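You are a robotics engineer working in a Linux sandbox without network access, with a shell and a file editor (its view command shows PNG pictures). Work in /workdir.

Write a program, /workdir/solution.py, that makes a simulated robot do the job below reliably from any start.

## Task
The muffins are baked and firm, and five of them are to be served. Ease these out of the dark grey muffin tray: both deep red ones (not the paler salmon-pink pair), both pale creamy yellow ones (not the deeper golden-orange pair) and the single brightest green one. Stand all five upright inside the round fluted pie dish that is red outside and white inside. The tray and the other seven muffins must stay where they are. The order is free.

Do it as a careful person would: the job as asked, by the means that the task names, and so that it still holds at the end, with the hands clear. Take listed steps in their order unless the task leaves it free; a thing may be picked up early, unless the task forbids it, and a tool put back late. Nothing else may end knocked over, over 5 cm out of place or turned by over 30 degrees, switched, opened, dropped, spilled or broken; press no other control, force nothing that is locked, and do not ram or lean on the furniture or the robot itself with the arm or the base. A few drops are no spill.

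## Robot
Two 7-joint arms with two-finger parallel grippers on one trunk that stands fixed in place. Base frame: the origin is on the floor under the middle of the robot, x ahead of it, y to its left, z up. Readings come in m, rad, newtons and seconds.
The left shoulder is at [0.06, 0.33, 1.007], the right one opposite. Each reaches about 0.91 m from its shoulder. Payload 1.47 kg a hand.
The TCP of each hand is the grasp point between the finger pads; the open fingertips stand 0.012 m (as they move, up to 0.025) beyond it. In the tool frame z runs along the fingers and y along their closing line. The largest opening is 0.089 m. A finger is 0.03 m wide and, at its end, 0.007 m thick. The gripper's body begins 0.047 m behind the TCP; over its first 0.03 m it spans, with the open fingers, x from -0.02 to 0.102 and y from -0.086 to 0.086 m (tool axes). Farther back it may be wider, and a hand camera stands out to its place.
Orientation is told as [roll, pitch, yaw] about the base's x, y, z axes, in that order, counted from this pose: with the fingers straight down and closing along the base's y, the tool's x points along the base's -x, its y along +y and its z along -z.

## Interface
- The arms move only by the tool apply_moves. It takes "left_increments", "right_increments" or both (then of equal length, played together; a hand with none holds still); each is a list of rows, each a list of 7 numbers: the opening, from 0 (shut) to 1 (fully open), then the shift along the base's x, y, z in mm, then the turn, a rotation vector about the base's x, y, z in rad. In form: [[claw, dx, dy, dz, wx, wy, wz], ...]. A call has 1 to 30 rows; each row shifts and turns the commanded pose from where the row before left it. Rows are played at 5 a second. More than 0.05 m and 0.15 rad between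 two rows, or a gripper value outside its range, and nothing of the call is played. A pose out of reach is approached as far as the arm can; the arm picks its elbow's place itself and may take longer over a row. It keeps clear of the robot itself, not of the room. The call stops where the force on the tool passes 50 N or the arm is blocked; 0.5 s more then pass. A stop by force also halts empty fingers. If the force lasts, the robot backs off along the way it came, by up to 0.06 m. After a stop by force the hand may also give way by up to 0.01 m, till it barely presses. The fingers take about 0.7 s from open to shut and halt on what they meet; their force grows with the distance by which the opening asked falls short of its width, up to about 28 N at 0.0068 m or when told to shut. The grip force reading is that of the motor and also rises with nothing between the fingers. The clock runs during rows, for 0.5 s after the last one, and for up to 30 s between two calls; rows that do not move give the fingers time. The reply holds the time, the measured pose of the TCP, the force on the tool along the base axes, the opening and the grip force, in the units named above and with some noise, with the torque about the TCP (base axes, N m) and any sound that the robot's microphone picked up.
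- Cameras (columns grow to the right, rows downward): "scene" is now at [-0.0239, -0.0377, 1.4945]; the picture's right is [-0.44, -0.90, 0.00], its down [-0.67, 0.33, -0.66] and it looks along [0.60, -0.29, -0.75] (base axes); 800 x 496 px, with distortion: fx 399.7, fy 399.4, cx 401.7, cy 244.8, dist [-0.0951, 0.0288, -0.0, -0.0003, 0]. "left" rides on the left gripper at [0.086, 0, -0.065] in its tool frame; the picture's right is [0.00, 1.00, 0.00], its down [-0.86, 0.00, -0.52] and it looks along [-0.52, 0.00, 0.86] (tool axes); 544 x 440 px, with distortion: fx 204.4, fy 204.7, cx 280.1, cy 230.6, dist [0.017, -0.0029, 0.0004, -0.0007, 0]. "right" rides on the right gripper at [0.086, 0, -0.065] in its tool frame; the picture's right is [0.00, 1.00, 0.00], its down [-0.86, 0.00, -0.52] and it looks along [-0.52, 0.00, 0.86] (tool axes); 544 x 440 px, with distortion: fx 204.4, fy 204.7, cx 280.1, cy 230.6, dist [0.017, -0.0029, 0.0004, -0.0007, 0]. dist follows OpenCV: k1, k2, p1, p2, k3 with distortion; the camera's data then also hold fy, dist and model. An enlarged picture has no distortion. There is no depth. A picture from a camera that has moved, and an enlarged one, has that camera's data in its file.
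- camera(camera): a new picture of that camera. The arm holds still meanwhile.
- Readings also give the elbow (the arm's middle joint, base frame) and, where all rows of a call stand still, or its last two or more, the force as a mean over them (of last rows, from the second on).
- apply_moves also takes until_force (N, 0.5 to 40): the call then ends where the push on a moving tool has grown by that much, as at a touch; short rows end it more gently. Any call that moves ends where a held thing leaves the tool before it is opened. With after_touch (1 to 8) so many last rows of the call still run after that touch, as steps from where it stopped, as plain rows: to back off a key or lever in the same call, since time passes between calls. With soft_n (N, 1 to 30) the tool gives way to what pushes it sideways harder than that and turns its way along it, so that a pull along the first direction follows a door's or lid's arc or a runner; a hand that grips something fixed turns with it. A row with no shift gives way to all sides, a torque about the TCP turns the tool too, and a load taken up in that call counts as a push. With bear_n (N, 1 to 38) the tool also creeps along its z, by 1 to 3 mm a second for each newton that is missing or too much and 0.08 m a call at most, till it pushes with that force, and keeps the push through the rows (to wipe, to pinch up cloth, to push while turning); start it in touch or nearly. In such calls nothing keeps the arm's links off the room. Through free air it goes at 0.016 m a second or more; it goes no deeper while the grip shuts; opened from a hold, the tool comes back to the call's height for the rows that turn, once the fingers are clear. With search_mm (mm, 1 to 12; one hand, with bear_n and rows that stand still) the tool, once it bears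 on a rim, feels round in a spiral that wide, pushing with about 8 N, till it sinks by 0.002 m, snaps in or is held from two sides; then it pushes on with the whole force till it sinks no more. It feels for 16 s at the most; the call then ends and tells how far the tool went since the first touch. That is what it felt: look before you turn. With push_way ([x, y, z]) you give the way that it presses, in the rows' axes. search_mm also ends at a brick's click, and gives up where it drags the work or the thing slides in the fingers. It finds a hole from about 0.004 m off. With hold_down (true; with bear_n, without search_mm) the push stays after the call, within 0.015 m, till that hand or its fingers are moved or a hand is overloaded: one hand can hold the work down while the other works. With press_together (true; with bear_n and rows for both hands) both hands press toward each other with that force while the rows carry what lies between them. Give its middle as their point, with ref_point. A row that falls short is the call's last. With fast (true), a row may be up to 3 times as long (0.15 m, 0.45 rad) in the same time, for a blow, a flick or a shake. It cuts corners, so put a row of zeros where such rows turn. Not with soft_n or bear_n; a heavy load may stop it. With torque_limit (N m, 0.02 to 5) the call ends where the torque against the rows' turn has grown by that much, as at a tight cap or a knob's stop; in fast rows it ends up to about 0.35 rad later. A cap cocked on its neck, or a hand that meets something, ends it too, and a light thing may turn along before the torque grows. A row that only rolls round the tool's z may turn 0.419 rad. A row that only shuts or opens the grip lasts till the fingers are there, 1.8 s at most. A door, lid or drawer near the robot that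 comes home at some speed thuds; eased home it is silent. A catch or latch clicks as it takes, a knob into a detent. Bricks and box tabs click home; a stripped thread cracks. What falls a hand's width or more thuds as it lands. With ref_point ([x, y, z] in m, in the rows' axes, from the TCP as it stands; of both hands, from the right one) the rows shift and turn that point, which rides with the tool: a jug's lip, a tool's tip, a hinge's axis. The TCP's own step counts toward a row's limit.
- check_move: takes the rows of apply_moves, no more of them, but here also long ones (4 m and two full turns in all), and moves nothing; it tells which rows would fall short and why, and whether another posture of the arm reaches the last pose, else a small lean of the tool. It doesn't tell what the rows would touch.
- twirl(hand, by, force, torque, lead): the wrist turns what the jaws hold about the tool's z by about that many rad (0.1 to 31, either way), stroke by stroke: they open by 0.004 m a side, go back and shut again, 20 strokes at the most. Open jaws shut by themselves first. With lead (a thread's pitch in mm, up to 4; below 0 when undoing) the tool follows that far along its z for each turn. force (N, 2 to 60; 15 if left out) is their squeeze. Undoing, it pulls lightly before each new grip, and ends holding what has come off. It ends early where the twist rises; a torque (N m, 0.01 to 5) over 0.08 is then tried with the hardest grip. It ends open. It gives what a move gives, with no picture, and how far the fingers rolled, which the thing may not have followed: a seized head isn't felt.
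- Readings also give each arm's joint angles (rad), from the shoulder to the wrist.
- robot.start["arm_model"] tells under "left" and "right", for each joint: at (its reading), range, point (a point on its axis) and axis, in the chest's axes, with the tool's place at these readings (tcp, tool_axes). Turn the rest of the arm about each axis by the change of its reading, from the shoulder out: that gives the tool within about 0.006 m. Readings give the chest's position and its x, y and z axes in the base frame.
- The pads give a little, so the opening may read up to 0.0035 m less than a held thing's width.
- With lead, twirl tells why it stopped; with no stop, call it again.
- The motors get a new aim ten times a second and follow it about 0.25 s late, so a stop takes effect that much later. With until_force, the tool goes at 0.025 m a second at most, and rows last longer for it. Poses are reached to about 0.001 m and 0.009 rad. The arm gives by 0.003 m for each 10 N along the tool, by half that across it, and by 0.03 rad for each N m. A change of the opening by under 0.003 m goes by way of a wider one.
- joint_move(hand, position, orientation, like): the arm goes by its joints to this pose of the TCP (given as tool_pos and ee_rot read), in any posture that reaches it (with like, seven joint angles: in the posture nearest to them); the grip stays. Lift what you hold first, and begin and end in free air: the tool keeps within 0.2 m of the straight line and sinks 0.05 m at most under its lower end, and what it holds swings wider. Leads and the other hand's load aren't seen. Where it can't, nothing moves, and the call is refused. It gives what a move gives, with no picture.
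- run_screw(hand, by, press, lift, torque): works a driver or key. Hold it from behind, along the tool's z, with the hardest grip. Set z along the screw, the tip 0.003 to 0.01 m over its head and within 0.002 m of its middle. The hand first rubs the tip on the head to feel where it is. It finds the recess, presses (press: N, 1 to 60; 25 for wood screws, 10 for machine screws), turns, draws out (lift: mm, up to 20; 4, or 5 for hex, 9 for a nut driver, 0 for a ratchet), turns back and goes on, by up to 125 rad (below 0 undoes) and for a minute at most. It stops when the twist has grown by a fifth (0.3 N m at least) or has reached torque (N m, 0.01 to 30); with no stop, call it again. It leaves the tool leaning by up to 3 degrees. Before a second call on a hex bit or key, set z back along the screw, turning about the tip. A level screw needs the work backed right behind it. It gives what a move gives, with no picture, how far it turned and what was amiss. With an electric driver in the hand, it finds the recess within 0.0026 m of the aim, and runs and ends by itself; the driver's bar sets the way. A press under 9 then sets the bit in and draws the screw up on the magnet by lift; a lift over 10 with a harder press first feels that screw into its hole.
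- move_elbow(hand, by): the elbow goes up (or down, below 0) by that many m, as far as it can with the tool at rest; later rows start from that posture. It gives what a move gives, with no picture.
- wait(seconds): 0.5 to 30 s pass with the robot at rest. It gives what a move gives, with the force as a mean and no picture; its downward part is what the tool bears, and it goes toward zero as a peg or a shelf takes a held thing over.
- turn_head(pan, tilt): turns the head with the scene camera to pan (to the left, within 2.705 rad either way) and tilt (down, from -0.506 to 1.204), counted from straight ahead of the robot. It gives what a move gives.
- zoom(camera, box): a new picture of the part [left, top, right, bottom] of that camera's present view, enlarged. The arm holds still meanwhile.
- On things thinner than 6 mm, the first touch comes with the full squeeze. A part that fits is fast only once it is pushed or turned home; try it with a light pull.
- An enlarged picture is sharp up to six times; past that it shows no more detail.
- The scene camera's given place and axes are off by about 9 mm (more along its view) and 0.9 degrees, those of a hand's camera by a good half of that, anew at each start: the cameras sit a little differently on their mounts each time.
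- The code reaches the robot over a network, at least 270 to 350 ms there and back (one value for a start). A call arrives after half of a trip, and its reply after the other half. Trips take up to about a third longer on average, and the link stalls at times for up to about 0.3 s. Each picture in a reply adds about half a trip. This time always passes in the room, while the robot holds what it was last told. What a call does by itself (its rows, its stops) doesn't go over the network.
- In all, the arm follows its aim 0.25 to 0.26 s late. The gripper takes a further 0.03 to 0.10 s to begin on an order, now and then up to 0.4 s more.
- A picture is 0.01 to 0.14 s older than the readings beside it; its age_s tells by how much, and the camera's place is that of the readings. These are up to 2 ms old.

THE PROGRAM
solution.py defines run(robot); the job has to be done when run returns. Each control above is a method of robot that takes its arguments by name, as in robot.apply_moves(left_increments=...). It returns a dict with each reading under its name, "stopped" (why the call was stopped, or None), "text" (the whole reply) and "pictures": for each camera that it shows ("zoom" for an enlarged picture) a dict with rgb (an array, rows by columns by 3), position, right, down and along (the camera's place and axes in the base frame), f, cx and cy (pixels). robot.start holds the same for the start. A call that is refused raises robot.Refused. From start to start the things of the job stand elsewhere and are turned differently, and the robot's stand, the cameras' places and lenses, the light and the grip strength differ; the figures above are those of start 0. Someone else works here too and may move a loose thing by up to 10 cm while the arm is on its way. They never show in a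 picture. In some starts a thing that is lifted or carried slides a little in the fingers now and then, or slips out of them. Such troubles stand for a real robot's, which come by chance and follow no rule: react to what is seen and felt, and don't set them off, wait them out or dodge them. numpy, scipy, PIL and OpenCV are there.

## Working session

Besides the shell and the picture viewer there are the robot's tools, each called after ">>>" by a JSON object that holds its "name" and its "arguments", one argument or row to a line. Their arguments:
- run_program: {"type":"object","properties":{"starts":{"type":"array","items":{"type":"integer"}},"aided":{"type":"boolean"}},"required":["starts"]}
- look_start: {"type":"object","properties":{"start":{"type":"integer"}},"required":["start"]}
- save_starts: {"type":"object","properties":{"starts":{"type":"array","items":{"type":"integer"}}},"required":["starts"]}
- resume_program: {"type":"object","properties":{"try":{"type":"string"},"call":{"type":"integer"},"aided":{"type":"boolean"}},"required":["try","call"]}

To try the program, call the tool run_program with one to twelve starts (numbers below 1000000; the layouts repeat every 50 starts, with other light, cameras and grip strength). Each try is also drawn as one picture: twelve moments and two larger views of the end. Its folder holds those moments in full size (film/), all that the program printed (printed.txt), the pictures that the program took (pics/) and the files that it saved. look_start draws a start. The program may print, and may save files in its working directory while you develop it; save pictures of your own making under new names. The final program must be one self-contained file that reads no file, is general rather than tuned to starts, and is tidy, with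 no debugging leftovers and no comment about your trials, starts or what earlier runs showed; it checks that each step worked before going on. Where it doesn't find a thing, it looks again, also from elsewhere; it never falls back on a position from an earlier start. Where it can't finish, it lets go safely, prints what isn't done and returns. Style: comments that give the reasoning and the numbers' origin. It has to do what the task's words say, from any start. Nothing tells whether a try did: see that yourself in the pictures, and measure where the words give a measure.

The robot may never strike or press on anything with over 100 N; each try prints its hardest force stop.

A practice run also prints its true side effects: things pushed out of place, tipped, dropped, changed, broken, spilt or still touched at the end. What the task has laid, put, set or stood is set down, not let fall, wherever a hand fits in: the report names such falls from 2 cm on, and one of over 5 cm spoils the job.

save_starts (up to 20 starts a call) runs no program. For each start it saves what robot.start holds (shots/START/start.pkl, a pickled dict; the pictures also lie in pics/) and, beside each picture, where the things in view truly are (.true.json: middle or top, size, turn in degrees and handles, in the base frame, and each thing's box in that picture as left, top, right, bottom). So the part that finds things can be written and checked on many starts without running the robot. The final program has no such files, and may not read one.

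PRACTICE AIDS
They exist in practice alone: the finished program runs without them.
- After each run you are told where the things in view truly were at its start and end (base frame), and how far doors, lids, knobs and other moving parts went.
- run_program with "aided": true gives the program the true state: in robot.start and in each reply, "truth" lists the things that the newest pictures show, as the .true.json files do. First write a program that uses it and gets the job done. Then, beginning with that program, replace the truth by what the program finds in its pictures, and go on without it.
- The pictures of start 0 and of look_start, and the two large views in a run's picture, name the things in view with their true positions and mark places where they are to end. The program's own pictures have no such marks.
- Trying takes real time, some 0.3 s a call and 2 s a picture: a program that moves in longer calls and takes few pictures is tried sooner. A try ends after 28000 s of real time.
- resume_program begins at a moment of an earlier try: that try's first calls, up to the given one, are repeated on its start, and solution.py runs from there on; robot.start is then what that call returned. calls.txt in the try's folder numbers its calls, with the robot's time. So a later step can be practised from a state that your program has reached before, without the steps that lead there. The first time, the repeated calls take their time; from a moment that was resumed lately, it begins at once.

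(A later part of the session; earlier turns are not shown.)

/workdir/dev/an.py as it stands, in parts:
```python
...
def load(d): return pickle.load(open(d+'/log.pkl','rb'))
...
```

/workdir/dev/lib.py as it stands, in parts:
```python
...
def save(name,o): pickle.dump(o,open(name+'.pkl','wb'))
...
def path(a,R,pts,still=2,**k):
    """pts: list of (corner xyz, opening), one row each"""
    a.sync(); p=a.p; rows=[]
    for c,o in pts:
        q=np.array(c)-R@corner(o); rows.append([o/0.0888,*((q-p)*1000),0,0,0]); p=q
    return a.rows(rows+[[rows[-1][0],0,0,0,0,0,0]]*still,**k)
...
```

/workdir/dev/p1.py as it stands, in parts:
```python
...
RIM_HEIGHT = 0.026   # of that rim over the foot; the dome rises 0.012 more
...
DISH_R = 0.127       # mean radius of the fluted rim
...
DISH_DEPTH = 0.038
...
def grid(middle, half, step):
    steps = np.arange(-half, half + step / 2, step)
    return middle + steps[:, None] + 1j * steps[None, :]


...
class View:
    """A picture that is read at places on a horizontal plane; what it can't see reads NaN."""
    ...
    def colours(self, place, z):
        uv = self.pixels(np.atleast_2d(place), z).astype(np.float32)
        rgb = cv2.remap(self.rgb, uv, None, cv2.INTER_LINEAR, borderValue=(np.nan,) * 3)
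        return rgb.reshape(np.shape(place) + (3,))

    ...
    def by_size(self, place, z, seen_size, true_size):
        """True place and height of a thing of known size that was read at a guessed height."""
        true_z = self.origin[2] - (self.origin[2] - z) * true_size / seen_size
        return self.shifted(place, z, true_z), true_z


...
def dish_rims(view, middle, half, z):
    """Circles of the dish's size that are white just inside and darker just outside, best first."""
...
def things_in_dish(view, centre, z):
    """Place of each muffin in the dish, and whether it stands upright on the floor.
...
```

```bash
cd /workdir && cat runs/024_start12/out.txt | cut -c1-200 | tail -42; python dev/an.py runs/024_start12 95 160; ls runs/024_start12/pics | grep png | tr '\n' ' '
```

```text
FAULT 42 drop at row 5 of 10
44 set_in_dish None 
46 look_in_dish None ['green']
64 standing_below (0.467-0.231j) 
67 close_and_lift True 
67 fetch_stray True 
70 lower_onto True 
71 set_in_dish None 
73 look_in_dish None ['yellow', 'green']
75 hover_over_cup (0.435-0.039j) 
80 standing_below (0.476-0.082j) 
80 ease_out (0.476-0.082j) 
83 close_and_lift True 
83 fetch_from True 
86 lower_onto True 
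87 set_in_dish None 
89 look_in_dish None ['red', 'yellow', 'green']
91 hover_over_cup (0.517+0.045j) 
96 standing_below (0.474+0.001j) 
96 ease_out (0.474+0.001j) 
99 close_and_lift True 
99 fetch_from True 
FAULT 101 drop at row 9 of 14
103 set_in_dish None 
105 look_in_dish None ['yellow', 'red', 'green']
123 standing_below (0.413-0.263j) 
126 close_and_lift True 
126 fetch_stray True 
129 lower_onto False 
132 lower_onto False 
135 lower_onto True 
136 set_in_dish None 
138 look_in_dish None ['red', 'yellow', 'green', None]
140 hover_over_cup (0.434+0.046j) 
145 standing_below (0.477+0.003j) 
145 ease_out (0.477+0.003j) 
148 close_and_lift True 
148 fetch_from True 
151 lower_onto True 
152 set_in_dish None 
154 look_in_dish None ['yellow', 'red', 'green', 'red', 'yellow']
Done: all five muffins stand in the dish.
95 camera g t196 c [0.476 0.002 1.018] o64 g0.0 Fz-0.1 ('yel', [-2, -1, -2], '') 0 
96 apply_ g t197 c [0.475 0.002 1.01 ] o64 g0.0 Fz-0.4 ('yel', [-1, -1, 6], '') 0 
97 apply_ g t199 c [4.740e-01 1.000e-03 1.008e+00] o47 g1.5 Fz-1.1 ('yel', [0, 0, 8], '') 0 
98 apply_ g t201 c [0.474 0.    1.037] o47 g1.7 Fz0.0 ('yel', [-1, 0, 7], '') 0 
99 apply_ g t204 c [ 0.413 -0.333  1.039] o66 g0.1 Fz-0.5 ('yel', [27, -40, -74], '') 0 
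100 apply_ g t206 c [ 0.415 -0.332  1.036] o47 g0.1 Fz0.6 ('yel', [25, -41, -71], '') 0 
101 apply_ g t207 c [ 0.415 -0.332  1.036] o47 g0.0 Fz0.2 ('yel', [25, -41, -71], '') 0 
102 apply_ g t210 c [ 0.415 -0.331  1.066] o62 g0.0 Fz-0.2 ('yel', [25, -42, -101], '') 0 
103 apply_ g t211 c [ 0.416 -0.463  1.116] o89 g0.1 Fz0.7 ('yel', [24, 90, -151], '') 0 
104 camera g t211 c [ 0.416 -0.463  1.116] o89 g0.1 Fz0.7 ('yel', [24, 90, -151], '') 0 
105 apply_ g t215 c [ 0.495 -0.12   1.17 ] o89 g0.0 Fz-0.1 ('pin', [-59, -3, -181], '') 0 
106 camera g t215 c [ 0.495 -0.12   1.17 ] o89 g0.0 Fz-0.1 ('pin', [-59, -3, -181], '') 0 
107 apply_ g t218 c [ 0.536 -0.013  1.141] o89 g0.0 Fz-1.0 ('oli', [66, -23, -152], '') 0 
108 camera g t218 c [ 0.536 -0.013  1.141] o89 g0.0 Fz-1.0 ('oli', [66, -23, -152], '') 0 
109 apply_ g t221 c [ 0.527 -0.118  1.14 ] o89 g0.1 Fz-0.1 ('ora', [76, -2, -151], '') 0 
110 camera g t221 c [ 0.527 -0.118  1.14 ] o89 g0.1 Fz-0.1 ('ora', [76, -2, -151], '') 0 
111 apply_ g t223 c [ 0.512 -0.22   1.139] o89 g0.0 Fz0.5 ('pal', [8, 15, -151], '') 0 
112 camera g t223 c [ 0.512 -0.22   1.139] o89 g0.0 Fz0.5 ('pal', [8, 15, -151], '') 0 
113 apply_ g t225 c [ 0.498 -0.319  1.139] o89 g0.1 Fz-0.5 ('pal', [22, 114, -151], '') 0 
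114 camera g t225 c [ 0.498 -0.319  1.139] o89 g0.1 Fz-0.5 ('pal', [22, 114, -151], '') 0 
115 apply_ g t227 c [ 0.475 -0.413  1.141] o89 g0.1 Fz-0.2 ('bri', [37, 16, -176], '') 0 
116 camera g t227 c [ 0.475 -0.413  1.141] o89 g0.1 Fz-0.2 ('bri', [37, 16, -176], '') 0 
117 apply_ g t229 c [ 0.454 -0.502  1.139] o89 g0.1 Fz-1.5 ('red', [58, 32, -174], '') None 
118 camera g t229 c [ 0.454 -0.502  1.139] o89 g0.1 Fz-1.5 ('red', [58, 32, -174], '') None 
119 apply_ g t231 c [ 0.432 -0.587  1.14 ] o89 g0.1 Fz0.2 ('red', [80, 117, -175], '') None 
120 camera g t231 c [ 0.432 -0.587  1.14 ] o89 g0.1 Fz0.2 ('red', [80, 117, -175], '') None 
121 apply_ g t237 c [ 0.411 -0.269  1.056] o75 g0.1 Fz0.5 ('yel', [2, 7, -97], '') 0 
122 camera g t237 c [ 0.411 -0.269  1.056] o75 g0.1 Fz0.5 ('yel', [2, 7, -97], '') 0 
123 apply_ g t244 c [ 0.412 -0.266  0.95 ] o75 g0.1 Fz0.3 ('yel', [1, 4, 9], '') 0 
124 apply_ g t245 c [ 0.412 -0.268  0.952] o48 g1.6 Fz0.0 ('yel', [1, 5, 7], '') 0 
125 apply_ g t248 c [ 0.411 -0.268  1.035] o48 g1.5 Fz-0.3 ('yel', [0, 2, 0], '') 0 
126 apply_ g t250 c [ 0.396 -0.434  1.033] o48 g1.5 Fz-0.7 ('yel', [2, 2, 0], '') 0 
127 camera g t250 c [ 0.396 -0.434  1.033] o48 g1.5 Fz-0.7 ('yel', [2, 2, 0], '') 0 
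128 apply_ g t254 c [ 0.394 -0.434  0.971] o48 g1.2 Fz1.1 ('yel', [3, 1, 2], '') 0 stopped in row 15 (right han
129 apply_ g t256 c [ 0.438 -0.493  1.033] o48 g1.6 Fz-0.1 ('yel', [3, 1, 2], '') 0 
130 camera g t256 c [ 0.438 -0.493  1.033] o48 g1.6 Fz-0.1 ('yel', [3, 1, 2], '') 0 
131 apply_ g t261 c [ 0.437 -0.495  0.969] o48 g1.1 Fz1.4 ('yel', [2, 2, 4], '') 0 stopped in row 16 (right han
132 apply_ g t263 c [ 0.459 -0.434  1.034] o48 g1.2 Fz-1.0 ('yel', [2, 2, 3], '') 0 
133 camera g t263 c [ 0.459 -0.434  1.034] o48 g1.2 Fz-1.0 ('yel', [2, 2, 3], '') 0 
134 apply_ g t267 c [ 0.457 -0.435  0.967] o48 g1.3 Fz0.9 ('yel', [2, 2, 7], '') 0 stopped in row 16 (right han
135 apply_ g t270 c [ 0.457 -0.434  1.038] o63 g0.0 Fz-1.4 ('yel', [5, 2, -64], '') 0 
136 apply_ g t271 c [ 0.417 -0.466  1.116] o88 g0.0 Fz0.0 ('yel', [45, 34, -142], '') 0 
137 camera g t271 c [ 0.417 -0.466  1.116] o88 g0.0 Fz0.0 ('yel', [45, 34, -142], '') 0 
138 apply_ g t276 c [0.432 0.047 1.042] o64 g0.1 Fz0.0 ('red', [2, -1, -54], '') 0 
139 camera g t276 c [0.432 0.047 1.042] o64 g0.1 Fz0.0 ('red', [2, -1, -54], '') 0 
140 apply_ g t280 c [0.433 0.045 1.003] o64 g0.1 Fz0.3 ('red', [1, 1, -15], '') 0 
141 apply_ g t288 c [0.435 0.046 0.984] o44 g2.6 Fz3.7 ('red', [-1, 1, 3], '') 0 
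142 apply_ g t291 c [0.478 0.004 1.017] o43 g1.6 Fz0.3 ('red', [-1, 1, 0], '') 0 
143 apply_ g t293 c [0.477 0.003 1.019] o64 g0.1 Fz-0.2 ('red', [1, 0, -4], '') 0 
144 camera g t293 c [0.477 0.003 1.019] o64 g0.1 Fz-0.2 ('red', [1, 0, -4], '') 0 
145 apply_ g t295 c [0.478 0.003 1.009] o64 g0.0 Fz0.1 ('red', [0, 0, 6], '') 0 
146 apply_ g t296 c [0.477 0.004 1.009] o45 g2.1 Fz-1.0 ('red', [0, 0, 6], '') 0 
147 apply_ g t298 c [0.477 0.003 1.036] o45 g2.4 Fz-0.2 ('red', [0, 0, 6], '') 0 
148 apply_ g t302 c [ 0.402 -0.449  1.035] o45 g2.3 Fz-0.5 ('red', [0, 0, 7], '') 0 
149 camera g t302 c [ 0.402 -0.449  1.035] o45 g2.3 Fz-0.5 ('red', [0, 0, 7], '') 0 
150 apply_ g t308 c [ 0.402 -0.45   0.957] o45 g1.8 Fz1.0 ('red', [0, 1, 8], '') 0 stopped in row 19 (right han
151 apply_ g t311 c [ 0.402 -0.45   1.04 ] o61 g0.0 Fz0.2 ('red', [0, 1, -75], '') 0 
152 apply_ g t312 c [ 0.417 -0.464  1.115] o89 g0.2 Fz0.4 ('yel', [45, 32, -141], '') 0 
153 camera g t312 c [ 0.417 -0.464  1.115] o89 g0.2 Fz0.4 ('yel', [45, 32, -141], '') 0 
000_left.png 000_right.png 000_scene.png 004_right.png 006_right.png 009_right.png 011_right.png 014_right.png 016_right.png 019_right.png 025_right.png 032_right.png 037_right.png 040_right.png 046_right.png 058_right.png 061_right.png 063_right.png 065_right.png 068_right.png 070_right.png 072_right.png 075_right.png 077_right.png 080_right.png 086_right.png 091_right.png 094_right.png 100_right.png 106_right.png 111_right.png 113_right.png 120_right.png 130_right.png 132_right.png 135_right.png 137_right.png 139_right.png 141_right.png 143_right.png 145_right.png 148_right.png 150_right.png 156_right.png 159_right.png 163_right.png 167_right.png 170_right.png 176_right.png 181_right.png 186_right.png 
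```

```bash
cd /workdir && cat > dev/v12.py <<'E'
import sys; sys.path.insert(0,'dev')
from an import *
from PIL import Image
L=load('runs/024_start12')
ims=[]
for i in (122,127,137,153):
    p=L[i]['pictures']['right']; im=Image.fromarray(np.asarray(p['rgb'],np.uint8))
    im=im.crop((130,70,430,370)).resize((750,750),Image.LANCZOS); ims.append(im)
    print(i,[ (t['name'],t['centre'],{k:v for k,v in t.items() if k not in('name','centre','box','boxes')}) for t in L[i].get('truth',[]) if t['name'].startswith('yel')])
M=Image.new('RGB',(1500,1500))
for k,im in enumerate(ims): M.paste(im,((k%2)*750,(k//2)*750))
M.save('dev/v12.png')
E
python dev/v12.py
```

```text
122 [('yellow muffin', [0.44, -0.373, 0.965], {'corners': [[0.467, -0.385, 0.972], [0.453, -0.347, 0.972], [0.413, -0.362, 0.972], [0.427, -0.4, 0.972]], 'top_z': 0.984}), ('yellow muffin', [0.413, -0.262, 0.959], {'corners': [[0.441, -0.254, 0.966], [0.41, -0.234, 0.96], [0.385, -0.266, 0.96], [0.416, -0.291, 0.96]], 'top_z': 0.978})]
127 [('yellow muffin', [0.44, -0.373, 0.965], {'corners': [[0.467, -0.385, 0.972], [0.453, -0.347, 0.972], [0.413, -0.362, 0.972], [0.427, -0.4, 0.972]], 'top_z': 0.984}), ('yellow muffin', [0.398, -0.432, 1.033], {'corners': [[0.423, -0.441, 1.028], [0.403, -0.41, 1.024], [0.374, -0.424, 1.04], [0.398, -0.46, 1.036]], 'top_z': 1.062})]
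137 [('yellow muffin', [0.44, -0.373, 0.965], {'corners': [[0.467, -0.385, 0.972], [0.453, -0.347, 0.972], [0.413, -0.362, 0.972], [0.427, -0.4, 0.972]], 'top_z': 0.984}), ('yellow muffin', [0.462, -0.432, 0.974], {'corners': [[0.487, -0.439, 0.964], [0.459, -0.407, 0.966], [0.437, -0.421, 0.966], [0.463, -0.46, 0.974]], 'top_z': 1.003})]
153 [('yellow muffin', [0.44, -0.373, 0.965], {'corners': [[0.467, -0.385, 0.972], [0.453, -0.347, 0.972], [0.413, -0.362, 0.972], [0.427, -0.4, 0.972]], 'top_z': 0.984}), ('yellow muffin', [0.462, -0.432, 0.974], {'corners': [[0.487, -0.439, 0.964], [0.459, -0.407, 0.966], [0.437, -0.421, 0.966], [0.463, -0.46, 0.974]], 'top_z': 1.003})]
```

View /workdir/dev/v12.png

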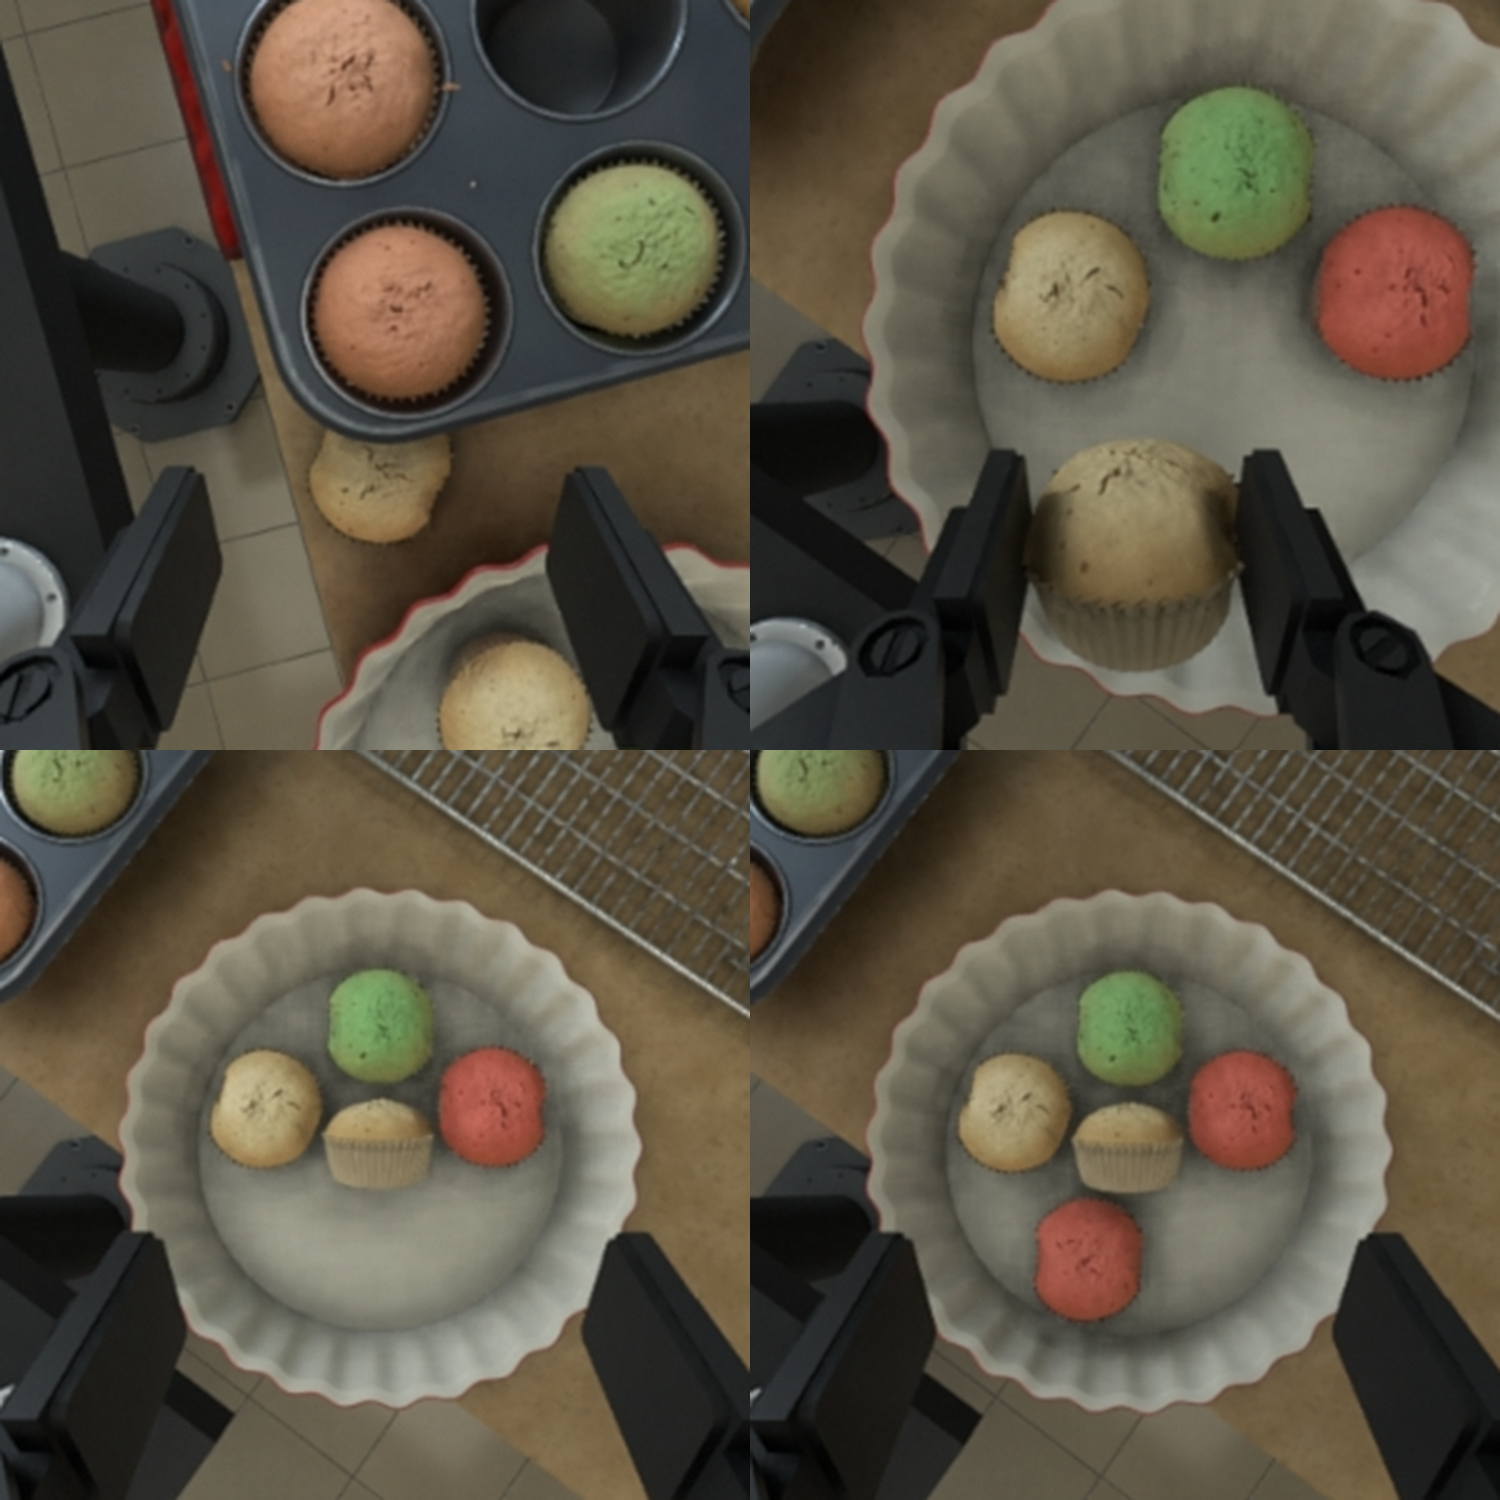

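```bash
cd /workdir && cat dev/t26.py | head -60; nproc; ls -d runs/0{12,13,14,15,16,17,18,19,20,21,22,23,24}_* | wc -l; ls runs/0{12,13,14,15,16,17,18,19,20,21,22,23,24}_*/log.pkl | wc -l
```

```text
import sys,glob,pickle,os; sys.path.insert(0,'dev')
from an import load
exec(''.join(open(f'dev/p{i}.py').read() for i in (1,2,3)))
rows=[]
def stats(v,c,z):
    crust=brightness(v.colours(grid(c,0.01,0.002),z+0.01))
    lg=lambda r: np.log(v.colours(c+np.outer(ring(48),r),z))
    ch=np.nanmean(lg([0.02,0.023,0.026]),(0,1))-np.nanmean(lg([0.034,0.037,0.04]),(0,1))
    return np.std(crust),np.linalg.norm(ch)
for r in sorted(glob.glob('runs/023_*')+glob.glob('runs/020_*')):
    L=load(r); op=0.088
    for i,d in enumerate(L):
        op=d.get('right_opening',op)
        if d['call']!='camera' or 'right' not in d['pictures']: continue
        w=''.join(d['who']); v=View(d['pictures']['right'],opening=op)
        if 'standing_below' in w or 'ease_out' in w or 'look_in_dish' in w:
            for t in d['truth']:
                c=t.get('centre')
                if t['name'].endswith('muffin') and (c[2]>1.01 or 0.955<c[2]<0.968) and abs(complex(*c[:2])-complex(*v.origin[:2]))<0.13:
                    z=c[2]+0.007; f=standing_muffin(v,complex(*c[:2]),z)
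                    if f: rows.append(('T' if c[2]>1 else 'D' if c[2]>0.962 else 'C',t['name'][:3],*stats(v,f,z),r,i))
        if 'standing_below' in w and abs(op-0.075)<0.004:
            for t in d['truth']:
                if t['name']=='cooling rack':
                    for g in grid(complex(*t['centre'][:2]),0.12,0.02).ravel():
                        if abs(g-complex(*v.origin[:2]))<0.08:
                            f=standing_muffin(v,g,0.97)
                            if f: rows.append(('R','rack',*stats(v,f,0.97),r,i))
for k in sorted({r[:2] for r in rows}):
    a=np.array([r[2:4] for r in rows if r[:2]==k]); print(k,len(a),'crust',np.round(np.percentile(a[:,0],[0,5,50,95,100]),3),'contrast',np.round(np.percentile(a[:,1],[0,5,50,95,100]),2))
2
103
102ls: cannot access 'runs/022_*/log.pkl': No such file or directory
```

```bash
cd /workdir && cat > dev/t28.py <<'E'
# collect dish pictures from all logs, with truth
import sys,glob,pickle,os; sys.path.insert(0,'dev')
from an import load
import numpy as np
out=[]
for r in sorted(glob.glob('runs/0[12][0-9]_*')):
    if not os.path.exists(r+'/log.pkl'): continue
    try: L=load(r)
    except Exception as e: print(r,e); continue
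    op=0.088;n=0
    for i,d in enumerate(L):
        op=d.get('right_opening',op)
        if d['call']!='camera' or 'right' not in d['pictures'] or 'truth' not in d: continue
        p=d['pictures']['right']
        dish=[t for t in d['truth'] if 'dish' in t['name']]
        if not dish or op<0.085: continue
        dc=np.array(dish[0].get('centre',dish[0].get('top')))
        o=np.array(p['position']); al=np.array(p['along'])
        hit=o+al*(0.985-o[2])/al[2]
        if np.linalg.norm(hit[:2]-dc[:2])<0.03 and abs(np.linalg.norm(hit-o)-0.25)<0.015:
            out.append(dict(run=r,i=i,pic=p,op=op,truth=d['truth'],dish=dish[0])); n+=1
    print(r,n,end='; ',flush=True)
pickle.dump(out,open('dev/dishpics.pkl','wb')); print(len(out)); print(out[0]['dish'])
E
time python dev/t28.py
```

```text
Traceback (most recent call last):
  File "/workdir/dev/t28.py", line 13, in <module>
    if d['call']!='camera' or 'right' not in d['pictures'] or 'truth' not in d: continue
       ~^^^^^^^^
KeyError: 'call'

real	0m1.532s
user	0m1.475s
sys	0m0.184s
```

```bash
cd /workdir && sed -i "s/if d\['call'\]!='camera'/if d.get('call')!='camera'/" dev/t28.py && time python dev/t28.py
```

```text
runs/011_start0 0; runs/011_start12 0; runs/011_start18 0; runs/011_start2 0; runs/011_start21 0; runs/011_start27 0; runs/011_start33 0; runs/011_start5 0; runs/011_start7 0; runs/011_start8 0; runs/012_start0 6; runs/012_start1 6; runs/012_start10 6; runs/012_start12 6; runs/012_start16 6; runs/012_start27 6; runs/012_start3 6; runs/012_start36 6; runs/012_start4 6; runs/012_start7 6; runs/013_start11 6; runs/013_start13 6; runs/013_start14 6; runs/013_start15 6; runs/013_start17 7; runs/013_start18 8; runs/013_start19 6; runs/013_start2 9; runs/013_start5 6; runs/013_start6 6; runs/013_start8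 6; runs/013_start9 6; runs/014_start1 0; runs/014_start17 0; runs/014_start18 0; runs/014_start2 0; runs/014_start21 0; runs/014_start22 0; runs/014_start36 0; runs/014_start4 0; runs/015_start1 0; runs/015_start17 0; runs/015_start18 0; runs/015_start2 0; runs/015_start21 0; runs/015_start22 0; runs/015_start36 0; runs/015_start4 0; runs/016_start20 0; runs/016_start24 2; runs/016_start25 1; runs/016_start26 2; runs/016_start29 2; runs/016_start38 2; runs/017_start128 0; runs/017_start2 0; runs/017_start20 0; runs/017_start217 0; runs/017_start318 0; runs/017_start423 0; runs/017_start530 0; runs/017_start631 0; runs/017_start732 0; runs/017_start837 0; runs/018_start1 0; runs/018_start13 0; runs/018_start15 0; runs/018_start19 0; runs/018_start2 0; runs/018_start4 0; runs/018_start5 0; runs/018_start9 0; runs/019_start1 0; runs/019_start13 0; runs/019_start15 0; runs/019_start19 0; runs/019_start2 0; runs/019_start4 0; runs/019_start5 0; runs/019_start9 0; runs/020_start1034 6; runs/020_start1139 6; runs/020_start1210 6; runs/020_start13 6; runs/020_start15 6; runs/020_start27 6; runs/020_start7 6; runs/020_start732 6; runs/021_start0 10; runs/021_start1 11; runs/021_start3 7; runs/021_start4 6; runs/021_start5 6; runs/021_start6 12; runs/021_start7 7; runs/021_start9 10; runs/023_start0 12; runs/023_start1 9; runs/023_start15 8; runs/023_start21 11; runs/023_start27 8; runs/023_start3 7; runs/023_start4 7; runs/023_start9 8; runs/024_start10 10; runs/024_start11 10; runs/024_start12 8; runs/024_start14 12; runs/024_start17 8; runs/024_start2 0; runs/024_start36 7; runs/024_start8 0; 389
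{'name': 'pie dish', 'top': [0.477, -0.697, 0.947], 'size': [0.158, 0.158], 'yaw': 4.0}
real	0m20.904s
user	0m6.763s
sys	0m5.441s
```

```bash
cd /workdir && python - <<'E'
import sys; sys.path.insert(0,'dev')
from an import load
import numpy as np
for r in ('runs/019_start1','runs/014_start1','runs/017_start2'):
    L=load(r); print(r,len(L),[ (d.get('call'),'truth' in d, d.get('who')) for d in L if d.get('call')=='camera'][4:7])
    for d in L:
        if d.get('call')=='camera' and 'truth' in d: print([t['name'] for t in d['truth']]); break
E
```

```text
runs/019_start1 106 [('camera', True, ['shot:415']), ('camera', True, ['shot:415']), ('camera', True, ['shot:415'])]
['bright green muffin', 'pie dish', 'yellow muffin', 'yellow muffin', 'red muffin', 'red muffin', 'muffin tin', 'pink muffin', 'olive green muffin', 'orange muffin', 'oven glove', 'pale green muffin', 'olive green muffin', 'pink muffin', 'orange muffin', 'recipe sheet']
runs/014_start1 112 []
['bright green muffin', 'pie dish', 'yellow muffin', 'yellow muffin', 'red muffin', 'red muffin', 'muffin tin', 'pink muffin', 'olive green muffin', 'orange muffin', 'oven glove', 'pale green muffin', 'olive green muffin', 'pink muffin', 'orange muffin', 'recipe sheet']
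runs/017_start2 88 [('camera', False, ['look_over_tray:476', 'look_at:387']), ('camera', False, ['look_in_dish:499', 'look_at:387']), ('camera', False, ['ease_out:537', 'hover_over_cup:524'])]
```

```bash
cd /workdir && sed -i "s/<0.03 and abs(np.linalg.norm(hit-o)-0.25)<0.015/<0.05 and abs(np.linalg.norm(hit-o)-0.25)<0.04/" dev/t28.py && python dev/t28.py | tr ';' '\n' | grep -v " 6$" | tr '\n' ';' | cut -c1-2500
cat > dev/t29.py <<'E'
import sys,pickle; sys.path.insert(0,'dev')
exec(''.join(open(f'dev/p{i}.py').read() for i in (1,2,3)))
D=pickle.load(open('dev/dishpics.pkl','rb'))
rows=[]
for d in D:
    v=View(d['pic'],opening=d['op']); c=complex(*d['dish']['top'][:2]); dz=0.984
    rim=next(dish_rims(v,c,0.1,dz),None)
    if not rim: print('no rim',d['run'],d['i']); continue
    dish,dz=v.by_size(rim.centre,dz,rim.radius,DISH_R); z=dz-DISH_DEPTH+RIM_HEIGHT
    off=dish-c
    M=[t for t in d['truth'] if t['name'].endswith('muffin') and abs(complex(*t['centre'][:2])-c)<0.12]
    for place,up in things_in_dish(v,dish,z):
        t=min(M,key=lambda t:abs(complex(*t['centre'][:2])+off-place),default=None)
        if t is None or abs(complex(*t['centre'][:2])+off-place)>0.03: print('ghost',d['run'],d['i'],place,up); continue
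        h=t['top_z']-t['centre'][2]; cz=np.array(t['corners'])[:,2]
        cls='up' if h<0.0215 and t['centre'][2]>0.9645 and t['centre'][2]<0.967 else 'odd'
        rows.append(dict(run=d['run'],i=d['i'],name=t['name'],cls=cls,up=up,place=place,z=z,h=h,cz=t['centre'][2],corner=cz.mean()-t['centre'][2],d=D.index(d) if False else None))
        rows[-1]['k']=[k for k,x in enumerate(D) if x is d][0]; rows[-1]['dish']=dish
pickle.dump(rows,open('dev/dishrows.pkl','wb'))
print(Counter((r['cls'],bool(r['up'])) for r in rows))
for r in rows:
    if r['cls']=='odd' or not r['up']: print(r['run'],r['i'],r['name'],r['cls'],r['up'],round(r['h'],3),r['cz'],round(r['corner'],3))
E
time python dev/t29.py
```

```text
runs/011_start0 0; runs/011_start12 0; runs/011_start18 0; runs/011_start2 0; runs/011_start21 0; runs/011_start27 0; runs/011_start33 0; runs/011_start5 0; runs/011_start7 0; runs/011_start8 0; runs/013_start17 7; runs/013_start18 8; runs/013_start2 9; runs/014_start1 0; runs/014_start17 0; runs/014_start18 0; runs/014_start2 0; runs/014_start21 0; runs/014_start22 0; runs/014_start36 0; runs/014_start4 0; runs/015_start1 0; runs/015_start17 0; runs/015_start18 0; runs/015_start2 0; runs/015_start21 0; runs/015_start22 0; runs/015_start36 0; runs/015_start4 0; runs/016_start20 0; runs/016_start24 5; runs/016_start25 4; runs/016_start26 3; runs/016_start29 5; runs/016_start38 4; runs/017_start128 0; runs/017_start2 0; runs/017_start20 0; runs/017_start217 0; runs/017_start318 0; runs/017_start423 0; runs/017_start530 0; runs/017_start631 0; runs/017_start732 0; runs/017_start837 0; runs/018_start1 0; runs/018_start13 0; runs/018_start15 0; runs/018_start19 0; runs/018_start2 0; runs/018_start4 0; runs/018_start5 0; runs/018_start9 0; runs/019_start1 0; runs/019_start13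 0; runs/019_start15 0; runs/019_start19 0; runs/019_start2 0; runs/019_start4 0; runs/019_start5 0; runs/019_start9 0; runs/021_start0 10; runs/021_start1 11; runs/021_start3 7; runs/021_start6 13; runs/021_start7 7; runs/021_start9 10; runs/023_start0 15; runs/023_start1 11; runs/023_start15 10; runs/023_start21 16; runs/023_start27 9; runs/023_start3 8; runs/023_start4 8; runs/023_start9 10; runs/024_start10 11; runs/024_start11 10; runs/024_start12 9; runs/024_start14 18; runs/024_start17 9; runs/024_start2 0; runs/024_start36 8; runs/024_start8 0; 429;{'name': 'pie dish', 'top': [0.477, -0.697, 0.947], 'size': [0.158, 0.158], 'yaw': 4.0};
no rim runs/020_start1139 12
no rim runs/020_start1139 28
no rim runs/020_start1139 44
no rim runs/020_start1139 60
no rim runs/020_start1139 76
no rim runs/020_start1139 92
Counter({('up', True): 922, ('odd', False): 27, ('up', False): 12, ('odd', True): 7})
runs/012_start10 33 red muffin odd True 0.018 0.964 0.005
runs/013_start17 163 red muffin odd True 0.018 0.964 0.007
runs/013_start18 189 red muffin odd True 0.018 0.964 0.006
runs/016_start24 75 red muffin up False 0.018 0.965 0.007
runs/016_start24 75 yellow muffin odd False 0.029 0.974 0.003
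runs/016_start24 79 red muffin up False 0.018 0.965 0.007
runs/016_start24 79 yellow muffin odd True 0.029 0.974 0.003
runs/016_start24 91 red muffin up False 0.018 0.965 0.007
runs/016_start24 91 yellow muffin odd True 0.029 0.974 0.003
runs/016_start24 107 red muffin up False 0.018 0.965 0.007
runs/016_start24 107 yellow muffin odd False 0.029 0.974 0.003
runs/016_start25 75 yellow muffin odd False 0.03 0.974 -0.006
runs/016_start25 97 yellow muffin odd False 0.03 0.974 -0.006
runs/016_start25 107 yellow muffin odd False 0.03 0.974 -0.006
runs/016_start26 75 red muffin odd False 0.03 0.975 0.002
runs/016_start26 107 red muffin odd False 0.03 0.975 0.002
runs/016_start29 75 red muffin up False 0.018 0.965 0.007
runs/016_start29 75 yellow muffin up False 0.021 0.966 -0.001
runs/016_start29 75 bright green muffin odd False 0.028 0.972 0.006
runs/016_start29 91 red muffin up False 0.018 0.965 0.007
runs/016_start29 91 yellow muffin up False 0.021 0.966 -0.001
runs/016_start29 91 bright green muffin odd False 0.028 0.972 0.006
runs/016_start29 99 red muffin up False 0.018 0.965 0.007
runs/016_start29 99 yellow muffin up False 0.021 0.966 -0.001
runs/016_start29 99 bright green muffin odd False 0.028 0.972 0.006
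runs/016_start29 107 red muffin up False 0.018 0.965 0.007
runs/016_start29 107 yellow muffin up False 0.021 0.966 -0.001
runs/016_start29 107 bright green muffin odd False 0.028 0.972 0.006
runs/016_start38 75 red muffin odd False 0.028 0.97 0.001
runs/016_start38 97 red muffin odd False 0.028 0.97 0.001
runs/016_start38 107 red muffin odd True 0.028 0.97 0.001
runs/024_start12 137 yellow muffin odd False 0.029 0.974 -0.006
runs/024_start12 153 yellow muffin odd True 0.029 0.974 -0.006
runs/024_start14 87 red muffin odd False 0.019 0.964 -0.006
runs/024_start14 101 red muffin odd False 0.019 0.964 -0.006
runs/024_start14 105 red muffin odd False 0.019 0.964 -0.006
runs/024_start14 119 red muffin odd False 0.019 0.964 -0.006
runs/024_start14 123 red muffin odd False 0.019 0.964 -0.006
runs/024_start14 139 red muffin odd False 0.019 0.964 -0.006
runs/024_start14 155 red muffin odd False 0.019 0.964 -0.006
runs/024_start14 169 red muffin odd False 0.019 0.964 -0.006
runs/024_start14 173 red muffin odd False 0.019 0.964 -0.006
runs/024_start14 187 red muffin odd False 0.019 0.964 -0.006
runs/024_start14 191 red muffin odd False 0.019 0.964 -0.006
runs/024_start14 205 red muffin odd False 0.019 0.964 -0.006
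runs/024_start14 209 red muffin odd False 0.019 0.964 -0.006
real	0m46.010s
user	0m44.496s
sys	0m0.781s
```

```bash
cd /workdir && cat > dev/t30.py <<'E'
import sys,pickle; sys.path.insert(0,'dev')
exec(''.join(open(f'dev/p{i}.py').read() for i in (1,2,3)))
from PIL import Image, ImageDraw
D=pickle.load(open('dev/dishpics.pkl','rb')); R=pickle.load(open('dev/dishrows.pkl','rb'))
sel=[r for r in R if (r['cls']=='odd' or not r['up']) and not (r['run'].endswith('024_start14') and r['i']>101)]
M=Image.new('RGB',(8*200,5*200))
for n,r in enumerate(sel[:39]):
    d=D[r['k']]; v=View(d['pic'],opening=d['op'])
    g=grid(r['place'],0.05,0.0005)[:200,:200]
    im=Image.fromarray(np.clip(np.nan_to_num(v.colours(g,r['z']))*1.3,0,255).astype(np.uint8))
    dr=ImageDraw.Draw(im); dr.ellipse((100-62,100-62,162,162),outline='cyan'); dr.text((2,2),f"{r['run'][5:]} {r['i']} {r['cls']} {r['up']}",fill='white')
    M.paste(im,((n%8)*200,(n//8)*200))
d=[d for d in D if d['run'].endswith('1139')][2]
M.paste(Image.fromarray(np.asarray(d['pic']['rgb'],np.uint8)).resize((400,324)),(1200,676))
print(d['dish'],d['pic']['position'],d['op'])
M.save('dev/v30.png')
E
python dev/t30.py
```

```text
{'name': 'pie dish', 'top': [0.476, -0.652, 0.947], 'size': [0.158, 0.158], 'yaw': -89.0} [ 0.4581 -0.6492  1.2379] 0.0888
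```

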